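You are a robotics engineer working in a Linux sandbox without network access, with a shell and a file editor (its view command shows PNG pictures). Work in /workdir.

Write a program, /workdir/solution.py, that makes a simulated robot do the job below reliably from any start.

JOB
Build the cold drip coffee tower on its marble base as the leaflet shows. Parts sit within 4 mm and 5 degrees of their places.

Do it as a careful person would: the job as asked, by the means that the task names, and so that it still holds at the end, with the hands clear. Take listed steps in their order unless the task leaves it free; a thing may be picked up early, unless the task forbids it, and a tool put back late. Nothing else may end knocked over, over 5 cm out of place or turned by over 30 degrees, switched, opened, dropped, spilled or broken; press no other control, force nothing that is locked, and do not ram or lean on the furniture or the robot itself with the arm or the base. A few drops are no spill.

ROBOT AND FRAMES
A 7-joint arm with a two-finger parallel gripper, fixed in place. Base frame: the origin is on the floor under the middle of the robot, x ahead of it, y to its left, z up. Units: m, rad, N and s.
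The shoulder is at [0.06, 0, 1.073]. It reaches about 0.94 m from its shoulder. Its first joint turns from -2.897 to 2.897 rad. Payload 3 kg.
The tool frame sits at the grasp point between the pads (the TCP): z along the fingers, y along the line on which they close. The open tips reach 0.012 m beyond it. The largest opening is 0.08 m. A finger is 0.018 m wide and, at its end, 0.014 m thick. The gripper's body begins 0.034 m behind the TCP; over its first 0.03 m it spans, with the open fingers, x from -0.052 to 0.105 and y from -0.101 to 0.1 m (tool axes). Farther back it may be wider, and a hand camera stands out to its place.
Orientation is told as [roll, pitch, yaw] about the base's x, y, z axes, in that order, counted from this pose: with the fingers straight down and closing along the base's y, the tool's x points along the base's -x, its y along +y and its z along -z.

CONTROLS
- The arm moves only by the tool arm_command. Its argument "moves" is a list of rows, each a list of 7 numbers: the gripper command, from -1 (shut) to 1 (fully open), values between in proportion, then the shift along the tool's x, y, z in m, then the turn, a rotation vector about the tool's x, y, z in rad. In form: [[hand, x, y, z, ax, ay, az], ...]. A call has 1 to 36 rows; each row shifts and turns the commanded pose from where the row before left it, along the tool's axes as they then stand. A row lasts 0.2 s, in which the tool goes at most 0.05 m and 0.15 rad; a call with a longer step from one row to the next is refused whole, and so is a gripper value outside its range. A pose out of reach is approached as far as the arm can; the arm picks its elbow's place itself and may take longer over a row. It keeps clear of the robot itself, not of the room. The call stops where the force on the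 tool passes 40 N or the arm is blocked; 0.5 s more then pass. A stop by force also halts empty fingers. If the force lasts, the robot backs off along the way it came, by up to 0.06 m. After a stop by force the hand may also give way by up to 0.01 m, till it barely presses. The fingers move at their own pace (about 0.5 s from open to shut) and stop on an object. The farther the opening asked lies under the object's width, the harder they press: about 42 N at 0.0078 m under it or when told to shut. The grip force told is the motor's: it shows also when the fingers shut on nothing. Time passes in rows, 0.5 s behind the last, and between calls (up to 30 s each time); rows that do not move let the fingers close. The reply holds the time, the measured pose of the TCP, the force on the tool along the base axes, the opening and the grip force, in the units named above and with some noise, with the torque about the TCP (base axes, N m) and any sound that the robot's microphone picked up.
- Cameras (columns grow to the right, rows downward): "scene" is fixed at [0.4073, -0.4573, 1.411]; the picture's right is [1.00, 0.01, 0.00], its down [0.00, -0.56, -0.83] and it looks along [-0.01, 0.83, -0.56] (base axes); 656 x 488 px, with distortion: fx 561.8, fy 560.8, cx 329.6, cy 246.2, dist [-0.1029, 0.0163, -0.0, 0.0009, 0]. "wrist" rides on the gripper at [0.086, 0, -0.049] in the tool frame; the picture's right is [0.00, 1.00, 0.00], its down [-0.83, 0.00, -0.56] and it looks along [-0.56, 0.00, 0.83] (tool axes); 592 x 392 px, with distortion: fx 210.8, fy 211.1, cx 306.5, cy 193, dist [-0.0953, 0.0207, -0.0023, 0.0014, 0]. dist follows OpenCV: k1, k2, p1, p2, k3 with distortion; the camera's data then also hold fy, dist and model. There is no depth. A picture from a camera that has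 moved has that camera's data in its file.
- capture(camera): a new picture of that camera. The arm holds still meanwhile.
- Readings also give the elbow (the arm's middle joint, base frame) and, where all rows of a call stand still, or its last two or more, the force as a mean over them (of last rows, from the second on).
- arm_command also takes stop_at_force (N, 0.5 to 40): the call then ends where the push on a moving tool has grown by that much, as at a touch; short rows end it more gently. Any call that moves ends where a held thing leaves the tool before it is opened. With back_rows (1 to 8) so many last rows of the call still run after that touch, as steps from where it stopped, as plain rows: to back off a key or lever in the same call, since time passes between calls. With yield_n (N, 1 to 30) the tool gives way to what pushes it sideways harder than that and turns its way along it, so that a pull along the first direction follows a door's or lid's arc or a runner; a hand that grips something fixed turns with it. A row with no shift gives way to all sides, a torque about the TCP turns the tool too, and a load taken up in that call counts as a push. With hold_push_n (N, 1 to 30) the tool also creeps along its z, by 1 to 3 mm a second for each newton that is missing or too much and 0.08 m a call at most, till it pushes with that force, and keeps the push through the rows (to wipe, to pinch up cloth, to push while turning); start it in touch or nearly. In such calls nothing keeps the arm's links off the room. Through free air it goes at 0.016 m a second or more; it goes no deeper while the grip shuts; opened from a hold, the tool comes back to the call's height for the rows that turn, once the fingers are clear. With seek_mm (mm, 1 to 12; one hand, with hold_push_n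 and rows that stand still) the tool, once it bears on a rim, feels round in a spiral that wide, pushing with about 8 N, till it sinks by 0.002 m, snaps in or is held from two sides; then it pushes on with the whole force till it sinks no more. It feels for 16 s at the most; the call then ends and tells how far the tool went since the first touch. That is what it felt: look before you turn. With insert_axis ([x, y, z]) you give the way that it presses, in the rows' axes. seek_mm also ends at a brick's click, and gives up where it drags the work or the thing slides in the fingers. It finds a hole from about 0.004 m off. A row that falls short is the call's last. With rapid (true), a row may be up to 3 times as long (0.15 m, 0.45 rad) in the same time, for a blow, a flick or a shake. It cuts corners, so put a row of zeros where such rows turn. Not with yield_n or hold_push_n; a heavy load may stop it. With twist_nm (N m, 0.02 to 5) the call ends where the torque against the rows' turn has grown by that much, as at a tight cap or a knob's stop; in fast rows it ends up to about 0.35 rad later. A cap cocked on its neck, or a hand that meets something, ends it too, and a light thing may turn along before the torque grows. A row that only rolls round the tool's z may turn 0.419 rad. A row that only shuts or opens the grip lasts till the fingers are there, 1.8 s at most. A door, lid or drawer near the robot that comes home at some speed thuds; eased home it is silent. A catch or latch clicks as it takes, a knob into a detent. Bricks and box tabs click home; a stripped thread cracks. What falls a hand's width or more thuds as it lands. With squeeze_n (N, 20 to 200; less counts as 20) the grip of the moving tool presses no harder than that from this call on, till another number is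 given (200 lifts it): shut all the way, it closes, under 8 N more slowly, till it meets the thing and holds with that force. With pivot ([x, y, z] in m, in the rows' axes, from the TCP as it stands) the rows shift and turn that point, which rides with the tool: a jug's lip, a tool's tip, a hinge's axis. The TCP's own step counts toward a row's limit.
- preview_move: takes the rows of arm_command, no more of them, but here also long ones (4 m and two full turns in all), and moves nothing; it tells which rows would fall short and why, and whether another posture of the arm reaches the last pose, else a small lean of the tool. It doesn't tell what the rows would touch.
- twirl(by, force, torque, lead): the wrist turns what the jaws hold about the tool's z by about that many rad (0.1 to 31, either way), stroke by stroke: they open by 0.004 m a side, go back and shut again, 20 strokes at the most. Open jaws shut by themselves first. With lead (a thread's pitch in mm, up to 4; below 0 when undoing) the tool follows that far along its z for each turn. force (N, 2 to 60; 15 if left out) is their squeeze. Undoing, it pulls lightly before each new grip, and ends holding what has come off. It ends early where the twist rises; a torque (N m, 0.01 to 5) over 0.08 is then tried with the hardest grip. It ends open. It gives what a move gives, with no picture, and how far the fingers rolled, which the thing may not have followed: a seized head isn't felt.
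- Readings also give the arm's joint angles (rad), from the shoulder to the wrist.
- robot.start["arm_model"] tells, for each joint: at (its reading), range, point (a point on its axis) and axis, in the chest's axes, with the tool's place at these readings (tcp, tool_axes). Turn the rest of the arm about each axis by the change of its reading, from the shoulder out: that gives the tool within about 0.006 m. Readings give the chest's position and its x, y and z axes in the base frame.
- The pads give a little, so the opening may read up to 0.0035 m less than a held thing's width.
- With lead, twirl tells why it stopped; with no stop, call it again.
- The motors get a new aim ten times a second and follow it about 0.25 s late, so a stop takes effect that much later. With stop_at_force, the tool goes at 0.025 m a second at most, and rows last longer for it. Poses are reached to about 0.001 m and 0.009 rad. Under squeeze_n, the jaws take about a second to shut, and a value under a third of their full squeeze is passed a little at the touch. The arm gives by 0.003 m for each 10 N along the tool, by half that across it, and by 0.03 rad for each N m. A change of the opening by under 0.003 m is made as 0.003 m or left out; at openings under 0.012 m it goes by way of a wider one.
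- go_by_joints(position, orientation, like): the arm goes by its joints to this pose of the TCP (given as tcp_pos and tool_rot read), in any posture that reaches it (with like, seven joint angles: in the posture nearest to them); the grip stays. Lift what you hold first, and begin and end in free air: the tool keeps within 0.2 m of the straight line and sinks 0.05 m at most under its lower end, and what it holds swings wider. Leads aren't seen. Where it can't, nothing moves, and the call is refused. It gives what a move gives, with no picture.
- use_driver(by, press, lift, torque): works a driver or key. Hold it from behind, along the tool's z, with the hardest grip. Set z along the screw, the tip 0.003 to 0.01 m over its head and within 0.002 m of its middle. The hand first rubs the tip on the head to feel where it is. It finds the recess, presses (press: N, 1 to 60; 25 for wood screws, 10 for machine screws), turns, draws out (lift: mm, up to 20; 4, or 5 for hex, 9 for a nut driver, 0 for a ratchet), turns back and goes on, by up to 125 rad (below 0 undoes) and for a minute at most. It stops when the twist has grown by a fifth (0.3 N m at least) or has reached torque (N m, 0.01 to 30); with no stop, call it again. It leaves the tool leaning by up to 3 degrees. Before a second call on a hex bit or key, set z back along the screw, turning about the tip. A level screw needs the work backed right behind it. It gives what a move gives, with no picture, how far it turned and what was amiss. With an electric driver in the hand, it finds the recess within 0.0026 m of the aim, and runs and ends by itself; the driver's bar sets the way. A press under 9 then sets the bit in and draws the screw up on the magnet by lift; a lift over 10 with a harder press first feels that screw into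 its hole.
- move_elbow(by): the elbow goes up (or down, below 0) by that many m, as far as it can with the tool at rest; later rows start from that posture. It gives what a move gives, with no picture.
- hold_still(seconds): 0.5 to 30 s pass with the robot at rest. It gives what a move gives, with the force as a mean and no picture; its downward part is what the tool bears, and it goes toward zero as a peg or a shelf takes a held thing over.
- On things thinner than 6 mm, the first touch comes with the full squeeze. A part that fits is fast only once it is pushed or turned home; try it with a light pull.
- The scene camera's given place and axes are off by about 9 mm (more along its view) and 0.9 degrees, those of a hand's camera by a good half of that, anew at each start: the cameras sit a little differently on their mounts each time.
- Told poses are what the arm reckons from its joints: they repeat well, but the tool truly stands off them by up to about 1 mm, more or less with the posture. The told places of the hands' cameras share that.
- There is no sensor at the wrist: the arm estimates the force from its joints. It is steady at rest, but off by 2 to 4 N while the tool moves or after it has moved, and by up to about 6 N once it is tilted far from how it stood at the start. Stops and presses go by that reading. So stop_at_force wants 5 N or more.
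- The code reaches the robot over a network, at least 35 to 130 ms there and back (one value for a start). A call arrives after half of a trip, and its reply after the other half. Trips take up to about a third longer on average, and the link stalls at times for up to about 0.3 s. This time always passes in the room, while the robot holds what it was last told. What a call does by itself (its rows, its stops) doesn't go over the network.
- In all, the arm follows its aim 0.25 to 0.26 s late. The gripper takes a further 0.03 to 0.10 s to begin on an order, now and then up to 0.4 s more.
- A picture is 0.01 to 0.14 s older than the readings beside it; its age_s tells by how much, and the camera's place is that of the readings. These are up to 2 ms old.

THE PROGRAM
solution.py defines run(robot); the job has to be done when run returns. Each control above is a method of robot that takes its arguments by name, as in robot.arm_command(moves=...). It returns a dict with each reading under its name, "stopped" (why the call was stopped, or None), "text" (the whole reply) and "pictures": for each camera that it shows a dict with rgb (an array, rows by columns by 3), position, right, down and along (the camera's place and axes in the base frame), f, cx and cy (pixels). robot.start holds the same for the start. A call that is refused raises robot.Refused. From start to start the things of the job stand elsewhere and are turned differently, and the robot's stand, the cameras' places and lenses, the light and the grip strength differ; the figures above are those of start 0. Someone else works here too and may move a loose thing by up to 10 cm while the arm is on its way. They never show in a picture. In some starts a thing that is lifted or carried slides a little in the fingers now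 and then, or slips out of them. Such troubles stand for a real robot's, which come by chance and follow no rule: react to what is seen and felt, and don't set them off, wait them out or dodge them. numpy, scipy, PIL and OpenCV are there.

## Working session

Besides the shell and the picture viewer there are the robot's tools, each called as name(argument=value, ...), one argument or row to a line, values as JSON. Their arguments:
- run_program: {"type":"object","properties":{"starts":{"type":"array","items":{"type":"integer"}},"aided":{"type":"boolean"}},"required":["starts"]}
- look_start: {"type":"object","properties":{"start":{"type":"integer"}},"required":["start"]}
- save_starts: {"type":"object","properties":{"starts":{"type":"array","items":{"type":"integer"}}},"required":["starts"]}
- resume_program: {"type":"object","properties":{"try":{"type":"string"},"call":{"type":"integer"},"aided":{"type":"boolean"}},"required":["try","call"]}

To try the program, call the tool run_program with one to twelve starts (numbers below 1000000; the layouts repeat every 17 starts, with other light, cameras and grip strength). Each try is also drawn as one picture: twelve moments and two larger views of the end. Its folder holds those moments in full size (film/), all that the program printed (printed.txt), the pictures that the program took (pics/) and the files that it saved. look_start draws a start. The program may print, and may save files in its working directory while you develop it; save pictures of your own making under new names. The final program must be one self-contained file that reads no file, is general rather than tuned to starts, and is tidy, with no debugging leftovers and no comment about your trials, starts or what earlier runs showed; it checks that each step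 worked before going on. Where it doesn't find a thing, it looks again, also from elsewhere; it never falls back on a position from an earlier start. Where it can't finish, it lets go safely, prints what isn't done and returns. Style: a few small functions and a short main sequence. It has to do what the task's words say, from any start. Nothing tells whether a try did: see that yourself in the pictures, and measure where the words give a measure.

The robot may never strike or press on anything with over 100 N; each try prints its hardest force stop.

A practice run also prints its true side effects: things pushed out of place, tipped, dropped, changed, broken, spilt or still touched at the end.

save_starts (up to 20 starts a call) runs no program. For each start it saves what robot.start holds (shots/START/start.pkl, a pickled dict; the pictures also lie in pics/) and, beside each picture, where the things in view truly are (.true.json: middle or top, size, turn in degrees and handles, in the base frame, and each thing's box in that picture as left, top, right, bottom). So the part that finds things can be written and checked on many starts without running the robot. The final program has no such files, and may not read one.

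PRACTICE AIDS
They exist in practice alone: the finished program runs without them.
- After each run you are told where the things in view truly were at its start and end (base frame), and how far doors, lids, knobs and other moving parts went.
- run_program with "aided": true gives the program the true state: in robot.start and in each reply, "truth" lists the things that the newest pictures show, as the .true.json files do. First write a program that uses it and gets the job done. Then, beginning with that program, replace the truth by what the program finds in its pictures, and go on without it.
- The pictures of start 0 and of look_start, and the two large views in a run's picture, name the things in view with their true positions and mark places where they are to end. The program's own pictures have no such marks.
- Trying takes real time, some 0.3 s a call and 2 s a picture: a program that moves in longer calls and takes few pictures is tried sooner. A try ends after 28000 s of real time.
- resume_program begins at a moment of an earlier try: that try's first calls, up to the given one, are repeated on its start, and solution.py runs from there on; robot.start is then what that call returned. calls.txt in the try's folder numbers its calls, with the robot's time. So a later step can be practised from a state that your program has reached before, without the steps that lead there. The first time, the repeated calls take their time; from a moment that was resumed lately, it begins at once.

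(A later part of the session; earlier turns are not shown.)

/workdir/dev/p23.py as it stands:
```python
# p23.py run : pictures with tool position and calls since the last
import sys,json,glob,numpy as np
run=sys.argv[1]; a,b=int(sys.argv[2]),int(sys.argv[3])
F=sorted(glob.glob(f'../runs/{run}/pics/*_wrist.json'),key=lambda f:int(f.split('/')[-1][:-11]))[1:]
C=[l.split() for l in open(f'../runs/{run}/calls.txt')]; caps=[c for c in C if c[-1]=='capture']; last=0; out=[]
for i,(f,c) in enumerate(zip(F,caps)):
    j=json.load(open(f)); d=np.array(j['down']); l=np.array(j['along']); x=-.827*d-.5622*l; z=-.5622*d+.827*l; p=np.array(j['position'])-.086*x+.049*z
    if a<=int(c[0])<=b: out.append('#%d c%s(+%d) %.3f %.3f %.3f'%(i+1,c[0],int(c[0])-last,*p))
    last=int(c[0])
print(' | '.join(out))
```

run_program(
  starts=[272,273,274,275,276,277,278,279,280,281,282,283],
)

```text
start 272: the program ran to its end; ended at 959 s after 723 calls; force stops 0; side effects: none; picture: runs/056_start272/film.png
truly, at the start (base frame, m): marble tower base middle [0.429, 0.436, 0.758], turned 84.0 degrees; walnut post middle [0.692, 0.449, 0.81], turned -44.0 degrees; walnut post middle [0.728, 0.414, 0.81], turned -44.0 degrees; walnut post middle [0.764, 0.38, 0.81], turned -44.0 degrees; walnut post middle [0.8, 0.345, 0.81], turned -44.0 degrees; walnut ring shelf middle [0.711, 0.231, 0.746], turned -44.0 degrees; brass finial middle [0.497, 0.609, 0.766], turned -16.0 degrees; walnut ring shelf middle [0.583, 0.196, 0.746], turned -44.0 degrees; brass finial middle [0.583, 0.343, 0.766], turned 32.0 degrees; small glass carafe middle [0.329, 0.614, 0.781], turned 41.0 degrees; glass grounds cup middle [0.582, 0.562, 0.776], turned -130.0 degrees; steel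 filter disc middle [0.127, 0.609, 0.768], turned 70.0 degrees; white drip dish middle [0.22, 0.523, 0.749], turned 168.0 degrees; glass water bowl middle [0.424, 0.693, 0.782], turned -37.0 degrees; red valve needle middle [0.745, 0.323, 0.775], turned -44.0 degrees; walnut tower lid middle [0.224, 0.674, 0.756], turned -40.0 degrees
truly, at the end (base frame, m): marble tower base middle [0.429, 0.436, 0.758], turned 84.0 degrees; walnut post middle [0.439, 0.52, 0.812], turned 1.0 degrees; walnut post middle [0.42, 0.351, 0.812], turned 1.0 degrees; walnut post middle [0.438, 0.52, 0.934], turned 32.0 degrees; walnut post middle [0.42, 0.351, 0.934], turned -30.0 degrees; walnut ring shelf middle [0.43, 0.436, 1.008], turned 84.0 degrees; brass finial middle [0.439, 0.52, 1.014], turned 1.0 degrees; walnut ring shelf middle [0.43, 0.436, 0.886], turned 84.0 degrees; brass finial middle [0.42, 0.351, 1.014], turned 78.0 degrees; small glass carafe middle [0.43, 0.436, 0.811], turned 25.0 degrees; glass grounds cup middle [0.43, 0.435, 0.894], turned -129.0 degrees; steel filter disc middle [0.43, 0.436, 0.89], turned 40.0 degrees; white drip dish middle [0.43, 0.436, 0.932], turned 139.0 degrees; glass water bowl middle [0.43, 0.437, 1.034], turned -54.0 degrees; red valve needle middle [0.43, 0.437, 1.031], turned -14.0 degrees; walnut tower lid middle [0.43, 0.437, 1.086], turned -70.0 degrees

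start 273: the program ran to its end; ended at 917 s after 708 calls; force stops 0; side effects: none; picture: runs/056_start273/film.png
truly, at the start (base frame, m): marble tower base middle [0.284, 0.522, 0.758], turned -42.0 degrees; walnut post middle [0.576, 0.439, 0.81], turned -45.0 degrees; walnut post middle [0.612, 0.403, 0.81], turned -45.0 degrees; walnut post middle [0.647, 0.368, 0.81], turned -45.0 degrees; walnut post middle [0.683, 0.333, 0.81], turned -45.0 degrees; walnut ring shelf middle [0.534, 0.256, 0.746], turned -43.0 degrees; brass finial middle [0.495, 0.457, 0.766], turned -10.0 degrees; walnut ring shelf middle [0.423, 0.22, 0.746], turned -41.0 degrees; brass finial middle [0.701, 0.212, 0.766], turned 51.0 degrees; small glass carafe middle [0.319, 0.675, 0.781], turned 134.0 degrees; glass grounds cup middle [0.169, 0.437, 0.776], turned 72.0 degrees; steel filter disc middle [0.278, 0.36, 0.768], turned -178.0 degrees; white drip dish middle [0.032, 0.595, 0.749], turned -34.0 degrees; glass water bowl middle [0.155, 0.646, 0.782], turned 135.0 degrees; red valve needle middle [0.627, 0.312, 0.775], turned -45.0 degrees; walnut tower lid middle [0.078, 0.745, 0.756], turned 117.0 degrees
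truly, at the end (base frame, m): marble tower base middle [0.284, 0.522, 0.758], turned -42.0 degrees; walnut post middle [0.22, 0.579, 0.812], turned 60.0 degrees; walnut post middle [0.348, 0.466, 0.934], turned -15.0 degrees; walnut post middle [0.221, 0.579, 0.934], turned -58.0 degrees; walnut post middle [0.348, 0.466, 0.812], turned -104.0 degrees; walnut ring shelf middle [0.284, 0.522, 1.008], turned -42.0 degrees; brass finial middle [0.348, 0.466, 1.014], turned -56.0 degrees; walnut ring shelf middle [0.284, 0.522, 0.886], turned -42.0 degrees; brass finial middle [0.221, 0.579, 1.014], turned 110.0 degrees; small glass carafe middle [0.285, 0.522, 0.811], turned 132.0 degrees; glass grounds cup middle [0.284, 0.522, 0.894], turned 57.0 degrees; steel filter disc middle [0.284, 0.523, 0.89], turned -161.0 degrees; white drip dish middle [0.284, 0.523, 0.932], turned -34.0 degrees; glass water bowl middle [0.284, 0.523, 1.034], turned 117.0 degrees; red valve needle middle [0.284, 0.523, 1.031], turned 3.0 degrees; walnut tower lid middle [0.285, 0.523, 1.086], turned 102.0 degrees

start 274: the program ran to its end; ended at 1051 s after 749 calls; force stops 0; side effects: none; picture: runs/056_start274/film.png
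truly, at the start (base frame, m): marble tower base middle [0.563, 0.122, 0.758], turned -94.0 degrees; walnut post middle [0.657, -0.055, 0.81], turned -90.0 degrees; walnut post middle [0.657, -0.105, 0.81], turned -90.0 degrees; walnut post middle [0.657, -0.155, 0.81], turned -90.0 degrees; walnut post middle [0.657, -0.205, 0.81], turned -90.0 degrees; walnut ring shelf middle [0.513, -0.177, 0.746], turned -89.0 degrees; brass finial middle [0.457, 0.176, 0.766], turned -62.0 degrees; walnut ring shelf middle [0.408, -0.104, 0.746], turned -85.0 degrees; brass finial middle [0.603, -0.105, 0.768], turned -90.0 degrees; small glass carafe middle [0.577, 0.354, 0.781], turned 77.0 degrees; glass grounds cup middle [0.378, 0.116, 0.776], turned -145.0 degrees; steel filter disc middle [0.413, 0.291, 0.768], turned -94.0 degrees; white drip dish middle [0.383, 0.439, 0.749], turned 166.0 degrees; glass water bowl middle [0.617, 0.529, 0.782], turned -146.0 degrees; red valve needle middle [0.603, -0.18, 0.775], turned -90.0 degrees; walnut tower lid middle [0.442, 0.558, 0.756], turned -81.0 degrees
truly, at the end (base frame, m): marble tower base middle [0.563, 0.122, 0.758], turned -94.0 degrees; walnut post middle [0.556, 0.037, 0.934], turned -75.0 degrees; walnut post middle [0.57, 0.207, 0.934], turned -90.0 degrees; walnut post middle [0.556, 0.037, 0.812], turned -91.0 degrees; walnut post middle [0.57, 0.207, 0.812], turned -15.0 degrees; walnut ring shelf middle [0.562, 0.122, 1.008], turned -95.0 degrees; brass finial middle [0.556, 0.037, 1.014], turned -62.0 degrees; walnut ring shelf middle [0.563, 0.122, 0.886], turned -95.0 degrees; brass finial middle [0.569, 0.207, 1.014], turned -15.0 degrees; small glass carafe middle [0.562, 0.122, 0.811], turned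 61.0 degrees; glass grounds cup middle [0.563, 0.122, 0.894], turned -145.0 degrees; steel filter disc middle [0.563, 0.123, 0.89], turned -121.0 degrees; white drip dish middle [0.563, 0.122, 0.932], turned 137.0 degrees; glass water bowl middle [0.562, 0.122, 1.034], turned -177.0 degrees; red valve needle middle [0.562, 0.122, 1.031], turned -59.0 degrees; walnut tower lid middle [0.562, 0.122, 1.086], turned -126.0 degrees

start 275: the program ran to its end; ended at 1048 s after 758 calls; force stops 0; side effects: none; picture: runs/056_start275/film.png
truly, at the start (base frame, m): marble tower base middle [0.345, 0.451, 0.758], turned -64.0 degrees; walnut post middle [0.539, 0.39, 0.81], turned -45.0 degrees; walnut post middle [0.574, 0.355, 0.81], turned -45.0 degrees; walnut post middle [0.61, 0.32, 0.81], turned -45.0 degrees; walnut post middle [0.645, 0.284, 0.81], turned -45.0 degrees; walnut ring shelf middle [0.529, 0.197, 0.746], turned -41.0 degrees; brass finial middle [0.683, 0.222, 0.766], turned 112.0 degrees; walnut ring shelf middle [0.379, 0.183, 0.746], turned -41.0 degrees; brass finial middle [0.27, 0.272, 0.766], turned -61.0 degrees; small glass carafe middle [0.238, 0.63, 0.781], turned -180.0 degrees; glass grounds cup middle [0.181, 0.388, 0.776], turned 179.0 degrees; steel filter disc middle [-0.002, 0.537, 0.768], turned 91.0 degrees; white drip dish middle [0.113, 0.511, 0.749], turned 66.0 degrees; glass water bowl middle [0.122, 0.762, 0.782], turned -57.0 degrees; red valve needle middle [0.589, 0.264, 0.775], turned -45.0 degrees; walnut tower lid middle [0.064, 0.643, 0.756], turned -45.0 degrees
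truly, at the end (base frame, m): marble tower base middle [0.345, 0.451, 0.758], turned -64.0 degrees; walnut post middle [0.383, 0.375, 0.934], turned -29.0 degrees; walnut post middle [0.307, 0.528, 0.934], turned -106.0 degrees; walnut post middle [0.383, 0.375, 0.812], turned -46.0 degrees; walnut post middle [0.307, 0.527, 0.812], turned 29.0 degrees; walnut ring shelf middle [0.345, 0.452, 1.008], turned -64.0 degrees; brass finial middle [0.383, 0.375, 1.014], turned 11.0 degrees; walnut ring shelf middle [0.345, 0.452, 0.886], turned -64.0 degrees; brass finial middle [0.307, 0.528, 1.014], turned -44.0 degrees; small glass carafe middle [0.344, 0.452, 0.811], turned 165.0 degrees; glass grounds cup middle [0.345, 0.452, 0.894], turned 165.0 degrees; steel filter disc middle [0.345, 0.452, 0.89], turned 48.0 degrees; white drip dish middle [0.345, 0.452, 0.932], turned 39.0 degrees; glass water bowl middle [0.345, 0.451, 1.034], turned -85.0 degrees; walnut tower lid middle [0.345, 0.451, 1.086], turned -75.0 degrees

start 276: the program ran to its end; ended at 1560 s after 915 calls; force stops 0; side effects: none; picture: runs/056_start276/film.png
truly, at the start (base frame, m): marble tower base middle [0.441, 0.116, 0.758], turned 72.0 degrees; walnut post middle [0.666, -0.118, 0.81], turned -92.0 degrees; walnut post middle [0.664, -0.168, 0.81], turned -92.0 degrees; walnut post middle [0.662, -0.218, 0.81], turned -92.0 degrees; walnut post middle [0.66, -0.268, 0.81], turned -92.0 degrees; walnut ring shelf middle [0.513, -0.244, 0.746], turned -85.0 degrees; brass finial middle [0.639, 0.108, 0.766], turned -173.0 degrees; walnut ring shelf middle [0.397, -0.137, 0.746], turned -91.0 degrees; brass finial middle [0.699, 0.101, 0.766], turned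 -49.0 degrees; small glass carafe middle [0.616, 0.286, 0.781], turned -111.0 degrees; glass grounds cup middle [0.609, 0.004, 0.776], turned -26.0 degrees; steel filter disc middle [0.603, 0.179, 0.768], turned -148.0 degrees; white drip dish middle [0.449, 0.366, 0.749], turned -109.0 degrees; glass water bowl middle [0.598, 0.404, 0.782], turned -85.0 degrees; red valve needle middle [0.607, -0.241, 0.775], turned -92.0 degrees; walnut tower lid middle [0.461, 0.491, 0.756], turned -66.0 degrees
truly, at the end (base frame, m): marble tower base middle [0.441, 0.116, 0.758], turned 72.0 degrees; walnut post middle [0.467, 0.197, 0.934], turned -150.0 degrees; walnut post middle [0.416, 0.034, 0.812], turned -167.0 degrees; walnut post middle [0.696, -0.279, 0.753], turned -3.0 degrees; walnut post middle [0.467, 0.197, 0.812], turned -61.0 degrees; walnut ring shelf middle [0.513, -0.244, 0.746], turned -85.0 degrees; brass finial middle [0.639, 0.108, 0.766], turned -173.0 degrees; walnut ring shelf middle [0.445, 0.115, 0.886], turned -105.0 degrees; brass finial middle [0.699, 0.101, 0.766], turned -49.0 degrees; small glass carafe middle [0.441, 0.115, 0.811], turned -125.0 degrees; glass grounds cup middle [0.445, 0.115, 0.894], turned -8.0 degrees; steel filter disc middle [0.445, 0.114, 0.891], turned -146.0 degrees; white drip dish middle [0.445, 0.115, 0.932], turned -137.0 degrees; glass water bowl middle [0.598, 0.404, 0.782], turned -85.0 degrees; red valve needle middle [0.607, -0.241, 0.775], turned -92.0 degrees; walnut tower lid middle [0.461, 0.491, 0.756], turned -66.0 degrees
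Not done, because no post was found within reach: post, shelf, finial, finial, bowl, needle, lid

start 277: the program ran to its end; ended at 1268 s after 699 calls; force stops 0; side effects: none; picture: runs/056_start277/film.png
truly, at the start (base frame, m): marble tower base middle [0.608, 0.167, 0.758], turned -93.0 degrees; walnut post middle [0.707, -0.005, 0.81], turned -90.0 degrees; walnut post middle [0.707, -0.055, 0.81], turned -90.0 degrees; walnut post middle [0.707, -0.105, 0.81], turned -90.0 degrees; walnut post middle [0.707, -0.155, 0.81], turned -90.0 degrees; walnut ring shelf middle [0.56, -0.12, 0.746], turned -87.0 degrees; brass finial middle [0.452, 0.111, 0.766], turned -63.0 degrees; walnut ring shelf middle [0.443, -0.046, 0.746], turned -90.0 degrees; brass finial middle [0.779, 0.195, 0.766], turned -32.0 degrees; small glass carafe middle [0.587, 0.344, 0.781], turned -97.0 degrees; glass grounds cup middle [0.451, 0.387, 0.776], turned 18.0 degrees; steel filter disc middle [0.466, 0.178, 0.768], turned -169.0 degrees; white drip dish middle [0.472, 0.264, 0.749], turned 133.0 degrees; glass water bowl middle [0.598, 0.538, 0.782], turned -86.0 degrees; red valve needle middle [0.653, -0.13, 0.775], turned -90.0 degrees; walnut tower lid middle [0.45, 0.541, 0.756], turned -86.0 degrees
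truly, at the end (base frame, m): marble tower base middle [0.608, 0.167, 0.758], turned -93.0 degrees; walnut post middle [0.604, 0.082, 0.812], turned -16.0 degrees; walnut post middle [0.612, 0.252, 0.934], turned -29.0 degrees; walnut post middle [0.603, 0.082, 0.934], turned -75.0 degrees; walnut post middle [0.612, 0.252, 0.812], turned -151.0 degrees; walnut ring shelf middle [0.608, 0.167, 1.008], turned -93.0 degrees; brass finial middle [0.612, 0.251, 1.014], turned -65.0 degrees; walnut ring shelf middle [0.608, 0.167, 0.886], turned -93.0 degrees; brass finial middle [0.807, 0.194, 0.753], turned -109.0 degrees; small glass carafe middle [0.608, 0.166, 0.811], turned -116.0 degrees; glass grounds cup middle [0.607, 0.167, 0.894], turned -10.0 degrees; steel filter disc middle [0.607, 0.167, 0.89], turned -168.0 degrees; white drip dish middle [0.607, 0.166, 0.932], turned 109.0 degrees; glass water bowl middle [0.598, 0.538, 0.782], turned -86.0 degrees; red valve needle middle [0.653, -0.13, 0.775], turned -90.0 degrees; walnut tower lid middle [0.45, 0.541, 0.756], turned -86.0 degrees
Not done, because no finial was found within reach: finial, bowl, needle, lid

start 278: the program ran to its end; ended at 947 s after 701 calls; force stops 0; side effects: none; picture: runs/056_start278/film.png
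truly, at the start (base frame, m): marble tower base middle [0.643, 0.193, 0.758], turned 89.0 degrees; walnut post middle [0.756, -0.037, 0.81], turned -87.0 degrees; walnut post middle [0.759, -0.087, 0.81], turned -87.0 degrees; walnut post middle [0.761, -0.136, 0.81], turned -87.0 degrees; walnut post middle [0.764, -0.186, 0.81], turned -87.0 degrees; walnut ring shelf middle [0.613, -0.126, 0.746], turned -92.0 degrees; brass finial middle [0.485, -0.187, 0.766], turned -105.0 degrees; walnut ring shelf middle [0.513, -0.03, 0.746], turned -92.0 degrees; brass finial middle [0.473, 0.11, 0.766], turned 65.0 degrees; small glass carafe middle [0.698, 0.401, 0.781], turned -96.0 degrees; glass grounds cup middle [0.528, 0.425, 0.776], turned 128.0 degrees; steel filter disc middle [0.5, 0.283, 0.768], turned 19.0 degrees; white drip dish middle [0.499, 0.53, 0.749], turned -148.0 degrees; glass water bowl middle [0.735, 0.521, 0.782], turned -90.0 degrees; red valve needle middle [0.709, -0.164, 0.775], turned -87.0 degrees; walnut tower lid middle [0.609, 0.587, 0.756], turned 174.0 degrees
truly, at the end (base frame, m): marble tower base middle [0.643, 0.193, 0.758], turned 89.0 degrees; walnut post middle [0.644, 0.278, 0.812], turned -43.0 degrees; walnut post middle [0.642, 0.108, 0.812], turned -12.0 degrees; walnut post middle [0.644, 0.278, 0.934], turned 4.0 degrees; walnut post middle [0.642, 0.108, 0.934], turned -58.0 degrees; walnut ring shelf middle [0.643, 0.193, 0.886], turned -91.0 degrees; brass finial middle [0.644, 0.278, 1.014], turned -46.0 degrees; walnut ring shelf middle [0.642, 0.194, 1.008], turned -91.0 degrees; brass finial middle [0.641, 0.108, 1.014], turned 66.0 degrees; small glass carafe middle [0.643, 0.193, 0.811], turned -111.0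 degrees; glass grounds cup middle [0.643, 0.193, 0.894], turned 99.0 degrees; steel filter disc middle [0.643, 0.193, 0.89], turned 4.0 degrees; white drip dish middle [0.643, 0.193, 0.932], turned -178.0 degrees; glass water bowl middle [0.643, 0.194, 1.034], turned -61.0 degrees; walnut tower lid middle [0.642, 0.194, 1.086], turned 144.0 degrees

start 279: the program ran to its end; ended at 1059 s after 752 calls; force stops 0; side effects: none; picture: runs/056_start279/film.png
truly, at the start (base frame, m): marble tower base middle [0.247, 0.559, 0.758], turned -43.0 degrees; walnut post middle [0.484, 0.456, 0.81], turned -47.0 degrees; walnut post middle [0.518, 0.42, 0.81], turned -47.0 degrees; walnut post middle [0.553, 0.383, 0.81], turned -47.0 degrees; walnut post middle [0.587, 0.347, 0.81], turned -47.0 degrees; walnut ring shelf middle [0.481, 0.248, 0.746], turned -50.0 degrees; brass finial middle [0.343, 0.597, 0.766], turned -47.0 degrees; walnut ring shelf middle [0.306, 0.268, 0.746], turned -40.0 degrees; brass finial middle [0.311, 0.403, 0.766], turned 166.0 degrees; small glass carafe middle [0.146, 0.696, 0.781], turned -135.0 degrees; glass grounds cup middle [-0.076, 0.701, 0.776], turned 2.0 degrees; steel filter disc middle [0.006, 0.651, 0.768], turned 74.0 degrees; white drip dish middle [0.07, 0.554, 0.749], turned -140.0 degrees; glass water bowl middle [0.024, 0.828, 0.782], turned 152.0 degrees; red valve needle middle [0.53, 0.328, 0.775], turned -47.0 degrees; walnut tower lid middle [0.135, 0.407, 0.756], turned 171.0 degrees
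truly, at the end (base frame, m): marble tower base middle [0.247, 0.559, 0.758], turned -43.0 degrees; walnut post middle [0.31, 0.501, 0.934], turned -32.0 degrees; walnut post middle [0.185, 0.617, 0.934], turned -44.0 degrees; walnut post middle [0.31, 0.501, 0.812], turned -45.0 degrees; walnut post middle [0.185, 0.617, 0.812], turned -107.0 degrees; walnut ring shelf middle [0.247, 0.559, 1.008], turned -43.0 degrees; brass finial middle [0.31, 0.501, 1.014], turned -78.0 degrees; walnut ring shelf middle [0.247, 0.559, 0.886], turned -43.0 degrees; brass finial middle [0.185, 0.617, 1.014], turned 137.0 degrees; small glass carafe middle [0.247, 0.558, 0.811], turned -149.0 degrees; glass grounds cup middle [0.247, 0.558, 0.894], turned -27.0 degrees; steel filter disc middle [0.246, 0.559, 0.89], turned 59.0 degrees; white drip dish middle [0.247, 0.558, 0.932], turned -154.0 degrees; glass water bowl middle [0.248, 0.559, 1.034], turned 89.0 degrees; red valve needle middle [0.248, 0.559, 1.031], turned -15.0 degrees; walnut tower lid middle [0.248, 0.559, 1.086], turned 155.0 degrees

start 280: the program ran to its end; ended at 1071 s after 783 calls; force stops 0; side effects: none; picture: runs/056_start280/film.png
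truly, at the start (base frame, m): marble tower base middle [0.369, 0.577, 0.758], turned 45.0 degrees; walnut post middle [0.609, 0.461, 0.81], turned -45.0 degrees; walnut post middle [0.645, 0.426, 0.81], turned -45.0 degrees; walnut post middle [0.68, 0.39, 0.81], turned -45.0 degrees; walnut post middle [0.716, 0.355, 0.81], turned -45.0 degrees; walnut ring shelf middle [0.603, 0.19, 0.746], turned 156.0 degrees; brass finial middle [0.494, 0.456, 0.766], turned -57.0 degrees; walnut ring shelf middle [0.411, 0.337, 0.746], turned 105.0 degrees; brass finial middle [0.789, 0.284, 0.766], turned 151.0 degrees; small glass carafe middle [0.316, 0.708, 0.781], turned -44.0 degrees; glass grounds cup middle [0.227, 0.642, 0.776], turned -43.0 degrees; steel filter disc middle [0.245, 0.447, 0.768], turned 103.0 degrees; white drip dish middle [0.142, 0.566, 0.749], turned 137.0 degrees; glass water bowl middle [0.14, 0.725, 0.782], turned -49.0 degrees; red valve needle middle [0.66, 0.335, 0.775], turned -45.0 degrees; walnut tower lid middle [0.068, 0.635, 0.756], turned -47.0 degrees
truly, at the end (base frame, m): marble tower base middle [0.369, 0.577, 0.758], turned 45.0 degrees; walnut post middle [0.43, 0.637, 0.812], turned 61.0 degrees; walnut post middle [0.309, 0.517, 0.812], turned 60.0 degrees; walnut post middle [0.309, 0.517, 0.934], turned -3.0 degrees; walnut ring shelf middle [0.37, 0.577, 1.008], turned -135.0 degrees; brass finial middle [0.43, 0.637, 1.014], turned -40.0 degrees; walnut ring shelf middle [0.369, 0.577, 0.886], turned 45.0 degrees; brass finial middle [0.309, 0.517, 1.014], turned -163.0 degrees; small glass carafe middle [0.369, 0.577, 0.811], turned -58.0 degrees; glass grounds cup middle [0.369, 0.576, 0.894], turned -73.0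 degrees; white drip dish middle [0.368, 0.576, 0.932], turned 81.0 degrees; glass water bowl middle [0.37, 0.577, 1.034], turned -65.0 degrees; red valve needle middle [0.371, 0.578, 1.031], turned -7.0 degrees; walnut tower lid middle [0.37, 0.577, 1.086], turned -78.0 degrees

start 281: the program ran to its end; ended at 920 s after 691 calls; force stops 0; side effects: none; picture: runs/056_start281/film.png
truly, at the start (base frame, m): marble tower base middle [0.391, 0.524, 0.758], turned 123.0 degrees; walnut post middle [0.587, 0.424, 0.81], turned -48.0 degrees; walnut post middle [0.621, 0.387, 0.81], turned -48.0 degrees; walnut post middle [0.655, 0.35, 0.81], turned -48.0 degrees; walnut post middle [0.688, 0.313, 0.81], turned -48.0 degrees; walnut ring shelf middle [0.572, 0.216, 0.746], turned -46.0 degrees; brass finial middle [0.472, 0.384, 0.766], turned -116.0 degrees; walnut ring shelf middle [0.413, 0.232, 0.746], turned -50.0 degrees; brass finial middle [0.341, 0.354, 0.766], turned -26.0 degrees; small glass carafe middle [0.284, 0.681, 0.781], turned -56.0 degrees; glass grounds cup middle [0.254, 0.376, 0.776], turned 15.0 degrees; steel filter disc middle [0.006, 0.583, 0.768], turned -25.0 degrees; white drip dish middle [0.183, 0.46, 0.749], turned -81.0 degrees; glass water bowl middle [0.188, 0.75, 0.782], turned 135.0 degrees; red valve needle middle [0.632, 0.295, 0.775], turned -48.0 degrees; walnut tower lid middle [0.15, 0.601, 0.756], turned 161.0 degrees
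truly, at the end (base frame, m): marble tower base middle [0.391, 0.524, 0.758], turned 123.0 degrees; walnut post middle [0.438, 0.453, 0.934], turned -46.0 degrees; walnut post middle [0.345, 0.596, 0.934], turned -63.0 degrees; walnut post middle [0.437, 0.453, 0.812], turned -64.0 degrees; walnut post middle [0.346, 0.596, 0.812], turned -61.0 degrees; walnut ring shelf middle [0.391, 0.525, 1.008], turned -57.0 degrees; brass finial middle [0.438, 0.453, 1.014], turned -146.0 degrees; walnut ring shelf middle [0.391, 0.524, 0.886], turned -57.0 degrees; brass finial middle [0.345, 0.596, 1.014], turned -12.0 degrees; small glass carafe middle [0.391, 0.525, 0.811], turned -86.0 degrees; glass grounds cup middle [0.391, 0.524, 0.894], turned 15.0 degrees; steel filter disc middle [0.391, 0.524, 0.89], turned -54.0 degrees; white drip dish middle [0.391, 0.524, 0.932], turned -94.0 degrees; glass water bowl middle [0.392, 0.524, 1.034], turned 117.0 degrees; red valve needle middle [0.392, 0.524, 1.031], turned -15.0 degrees; walnut tower lid middle [0.392, 0.524, 1.086], turned 135.0 degrees

start 282: the program ran to its end; ended at 945 s after 719 calls; force stops 0; side effects: none; picture: runs/056_start282/film.png
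truly, at the start (base frame, m): marble tower base middle [0.36, 0.349, 0.758], turned -155.0 degrees; walnut post middle [0.609, 0.32, 0.81], turned -45.0 degrees; walnut post middle [0.645, 0.284, 0.81], turned -45.0 degrees; walnut post middle [0.68, 0.249, 0.81], turned -45.0 degrees; walnut post middle [0.716, 0.214, 0.81], turned -45.0 degrees; walnut ring shelf middle [0.618, 0.109, 0.746], turned -41.0 degrees; brass finial middle [0.494, 0.439, 0.766], turned 21.0 degrees; walnut ring shelf middle [0.459, 0.088, 0.746], turned 142.0 degrees; brass finial middle [0.742, 0.157, 0.766], turned -124.0 degrees; small glass carafe middle [0.192, 0.693, 0.781], turned 59.0 degrees; glass grounds cup middle [0.27, 0.473, 0.776], turned -54.0 degrees; steel filter disc middle [0.113, 0.44, 0.768], turned -34.0 degrees; white drip dish middle [0.054, 0.638, 0.749], turned -178.0 degrees; glass water bowl middle [0.33, 0.559, 0.782], turned -136.0 degrees; red valve needle middle [0.66, 0.193, 0.775], turned -45.0 degrees; walnut tower lid middle [0.135, 0.568, 0.756], turned -43.0 degrees
truly, at the end (base frame, m): marble tower base middle [0.36, 0.349, 0.758], turned -155.0 degrees; walnut post middle [0.437, 0.386, 0.812], turned 44.0 degrees; walnut post middle [0.284, 0.313, 0.934], turned -17.0 degrees; walnut post middle [0.438, 0.386, 0.934], turned -120.0 degrees; walnut post middle [0.284, 0.313, 0.812], turned -45.0 degrees; walnut ring shelf middle [0.361, 0.349, 1.008], turned 25.0 degrees; brass finial middle [0.284, 0.313, 1.014], turned 81.0 degrees; walnut ring shelf middle [0.361, 0.349, 0.886], turned -155.0 degrees; brass finial middle [0.437, 0.386, 1.014], turned -94.0 degrees; small glass carafe middle [0.36, 0.35, 0.811], turned 30.0 degrees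; glass grounds cup middle [0.36, 0.349, 0.894], turned -84.0 degrees; steel filter disc middle [0.359, 0.349, 0.89], turned -66.0 degrees; white drip dish middle [0.36, 0.349, 0.932], turned 137.0 degrees; glass water bowl middle [0.361, 0.349, 1.034], turned -148.0 degrees; red valve needle middle [0.361, 0.349, 1.031], turned -15.0 degrees; walnut tower lid middle [0.36, 0.349, 1.086], turned -73.0 degrees

start 283: the program ran to its end; ended at 914 s after 712 calls; force stops 0; side effects: none; picture: runs/056_start283/film.png
truly, at the start (base frame, m): marble tower base middle [0.275, 0.503, 0.758], turned -71.0 degrees; walnut post middle [0.502, 0.439, 0.81], turned -45.0 degrees; walnut post middle [0.537, 0.404, 0.81], turned -45.0 degrees; walnut post middle [0.573, 0.368, 0.81], turned -45.0 degrees; walnut post middle [0.608, 0.333, 0.81], turned -45.0 degrees; walnut ring shelf middle [0.512, 0.218, 0.746], turned -42.0 degrees; brass finial middle [0.352, 0.355, 0.766], turned 123.0 degrees; walnut ring shelf middle [0.347, 0.224, 0.746], turned -46.0 degrees; brass finial middle [0.648, 0.281, 0.766], turned -7.0 degrees; small glass carafe middle [0.074, 0.609, 0.781], turned 35.0 degrees; glass grounds cup middle [-0.016, 0.562, 0.776], turned 136.0 degrees; steel filter disc middle [0.155, 0.373, 0.768], turned 36.0 degrees; white drip dish middle [0.092, 0.452, 0.749], turned 70.0 degrees; glass water bowl middle [0.053, 0.818, 0.782], turned -152.0 degrees; red valve needle middle [0.552, 0.313, 0.775], turned -45.0 degrees; walnut tower lid middle [-0.004, 0.701, 0.756], turned 49.0 degrees
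truly, at the end (base frame, m): marble tower base middle [0.275, 0.503, 0.758], turned -71.0 degrees; walnut post middle [0.303, 0.422, 0.934], turned -30.0 degrees; walnut post middle [0.248, 0.583, 0.934], turned -60.0 degrees; walnut post middle [0.303, 0.422, 0.812], turned -106.0 degrees; walnut post middle [0.248, 0.583, 0.812], turned -60.0 degrees; walnut ring shelf middle [0.276, 0.503, 1.008], turned 109.0 degrees; brass finial middle [0.248, 0.584, 1.014], turned 93.0 degrees; walnut ring shelf middle [0.275, 0.503, 0.886], turned 109.0 degrees; brass finial middle [0.303, 0.422, 1.014], turned 24.0 degrees; small glass carafe middle [0.275, 0.503, 0.811], turned 20.0 degrees; glass grounds cup middle [0.275, 0.503, 0.894], turned 104.0 degrees; steel filter disc middle [0.275, 0.503, 0.89], turned 21.0 degrees; white drip dish middle [0.275, 0.504, 0.932], turned 55.0 degrees; glass water bowl middle [0.276, 0.503, 1.034], turned -152.0 degrees; red valve needle middle [0.276, 0.503, 1.031], turned -15.0 degrees; walnut tower lid middle [0.276, 0.503, 1.086], turned 18.0 degrees
```

```bash
cd /workdir/dev; python3 p23.py 056_start277 500 700 | cut -c1-2600; echo; python3 p23.py 056_start276 420 915 | cut -c1-3600; python3 - <<'EOF'
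import cv2,numpy as np
ims=[cv2.imread(f'../runs/056_start{n}/film.png')[600:,:640] for n in (276,277)]
cv2.imwrite('../tmp/p1.png',np.hstack(ims))
EOF
```

```text
#72 c509(+21) 0.603 0.081 1.045 | #73 c513(+4) 0.534 -0.144 0.843 | #74 c515(+2) 0.534 -0.144 0.781 | #75 c527(+12) 0.579 0.145 1.058 | #76 c529(+2) 0.580 0.145 1.022 | #77 c541(+12) 0.579 0.145 1.058 | #78 c546(+5) 0.452 0.110 0.885 | #79 c548(+2) 0.451 0.111 0.822 | #80 c564(+16) 0.610 0.251 1.105 | #81 c566(+2) 0.610 0.251 1.068 | #82 c588(+22) 0.611 0.250 1.085 | #83 c592(+4) 0.612 0.250 1.098 | #84 c596(+4) 0.611 0.250 1.098 | #85 c600(+4) 0.611 0.250 1.098 | #86 c604(+4) 0.611 0.250 1.098 | #87 c610(+6) 0.611 0.250 1.098 | #88 c614(+4) 0.611 0.249 1.098 | #89 c618(+4) 0.611 0.249 1.098 | #90 c622(+4) 0.611 0.250 1.098 | #91 c628(+6) 0.611 0.250 1.098 | #92 c632(+4) 0.611 0.249 1.098 | #93 c636(+4) 0.611 0.250 1.098 | #94 c640(+4) 0.611 0.250 1.098 | #95 c646(+6) 0.611 0.250 1.098 | #96 c650(+4) 0.611 0.250 1.098 | #97 c654(+4) 0.611 0.250 1.098 | #98 c658(+4) 0.611 0.250 1.098 | #99 c664(+6) 0.611 0.250 1.098 | #100 c668(+4) 0.611 0.250 1.098 | #101 c672(+4) 0.611 0.250 1.098 | #102 c676(+4) 0.612 0.250 1.098 | #103 c682(+6) 0.611 0.250 1.098 | #104 c686(+4) 0.611 0.250 1.098 | #105 c690(+4) 0.611 0.250 1.098 | #106 c694(+4) 0.611 0.250 1.098 | #107 c699(+5) 0.374 0.102 1.098

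#65 c426(+11) 0.446 0.107 0.983 | #66 c430(+4) 0.666 -0.118 0.969 | #67 c432(+2) 0.666 -0.118 0.906 | #68 c448(+16) 0.472 0.188 1.057 | #69 c450(+2) 0.473 0.187 1.020 | #70 c466(+16) 0.473 0.188 1.020 | #71 c473(+7) 0.473 0.188 1.020 | #72 c480(+7) 0.473 0.188 1.020 | #73 c491(+11) 0.473 0.188 1.020 | #74 c498(+7) 0.473 0.188 1.019 | #75 c507(+9) 0.473 0.188 1.019 | #76 c516(+9) 0.473 0.188 1.019 | #77 c524(+8) 0.473 0.188 1.019 | #78 c531(+7) 0.473 0.188 1.019 | #79 c538(+7) 0.473 0.188 1.019 | #80 c548(+10) 0.473 0.188 1.019 | #81 c561(+13) 0.665 -0.118 0.928 | #82 c563(+2) 0.665 -0.118 0.903 | #83 c590(+27) 0.474 0.189 1.058 | #84 c594(+4) 0.475 0.189 1.059 | #85 c598(+4) 0.475 0.189 1.059 | #86 c602(+4) 0.474 0.188 1.058 | #87 c607(+5) 0.666 -0.117 0.968 | #88 c609(+2) 0.666 -0.118 0.906 | #89 c627(+18) 0.473 0.189 1.056 | #90 c629(+2) 0.473 0.190 1.020 | #91 c638(+9) 0.472 0.191 1.019 | #92 c650(+12) 0.471 0.191 1.018 | #93 c657(+7) 0.472 0.191 1.018 | #94 c667(+10) 0.471 0.191 1.018 | #95 c674(+7) 0.472 0.191 1.018 | #96 c680(+6) 0.472 0.191 1.018 | #97 c687(+7) 0.471 0.192 1.018 | #98 c694(+7) 0.472 0.191 1.018 | #99 c699(+5) 0.471 0.191 1.018 | #100 c707(+8) 0.471 0.192 1.018 | #101 c713(+6) 0.471 0.191 1.018 | #102 c721(+8) 0.665 -0.118 0.928 | #103 c723(+2) 0.665 -0.118 0.904 | #104 c745(+22) 0.473 0.194 1.058 | #105 c749(+4) 0.473 0.193 1.058 | #106 c753(+4) 0.473 0.194 1.058 | #107 c757(+4) 0.473 0.194 1.058 | #108 c761(+4) 0.665 -0.117 0.972 | #109 c763(+2) 0.666 -0.118 0.910 | #110 c778(+15) 0.471 0.192 1.057 | #111 c780(+2) 0.471 0.194 1.021 | #112 c804(+24) 0.466 0.197 1.049 | #113 c808(+4) 0.466 0.198 1.058 | #114 c812(+4) 0.466 0.198 1.059 | #115 c816(+4) 0.466 0.198 1.059 | #116 c820(+4) 0.466 0.198 1.058 | #117 c826(+6) 0.466 0.198 1.059 | #118 c830(+4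) 0.466 0.198 1.059 | #119 c834(+4) 0.466 0.198 1.058 | #120 c838(+4) 0.466 0.198 1.058 | #121 c844(+6) 0.467 0.198 1.058 | #122 c848(+4) 0.467 0.198 1.058 | #123 c852(+4) 0.467 0.198 1.059 | #124 c856(+4) 0.466 0.198 1.058 | #125 c862(+6) 0.467 0.198 1.059 | #126 c866(+4) 0.466 0.198 1.059 | #127 c870(+4) 0.467 0.198 1.059 | #128 c874(+4) 0.466 0.198 1.058 | #129 c880(+6) 0.467 0.198 1.058 | #130 c884(+4) 0.467 0.198 1.058 | #131 c888(+4) 0.466 0.198 1.058 | #132 c892(+4) 0.466 0.198 1.059 | #133 c898(+6) 0.466 0.198 1.058 | #134 c902(+4) 0.466 0.198 1.059 | #135 c906(+4) 0.467 0.198 1.059 | #136 c910(+4) 0.467 0.198 1.058 | #137 c915(+5) 0.366 0.125 1.098
```

View /workdir/tmp/p1.png

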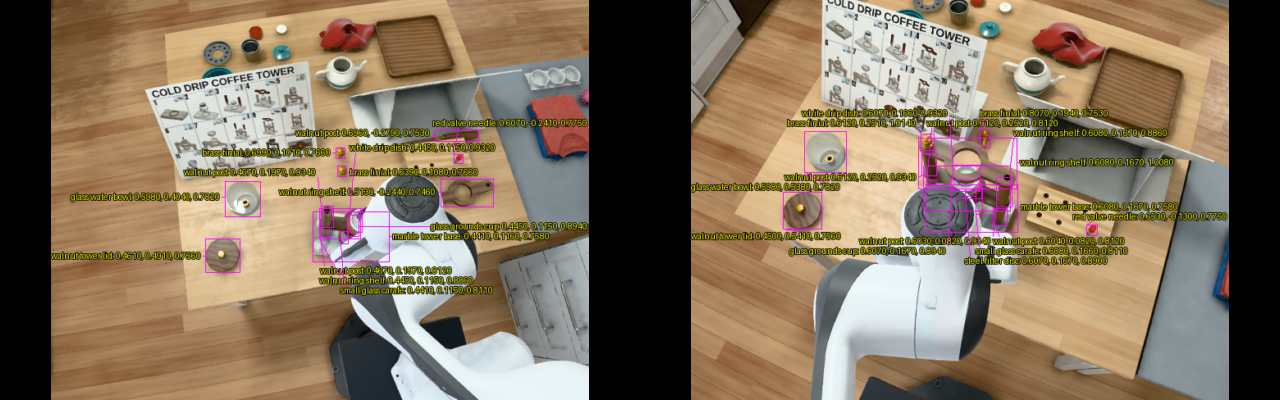

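```bash
cd /workdir; ls; ls runs | tail -15; wc -l src/*.py; cmp solution.py tmp/solution_v11.py && echo same
```

```text
dev
pics
runs
shots
solution.py
src
start0
tmp
055_start249
055_start250
055_start251
056_start272
056_start273
056_start274
056_start275
056_start276
056_start277
056_start278
056_start279
056_start280
056_start281
056_start282
056_start283
  306 src/a_geometry.py
  335 src/b_vision.py
  286 src/c_planning.py
  106 src/d_arm.py
  452 src/e_job.py
 1485 total
same
```

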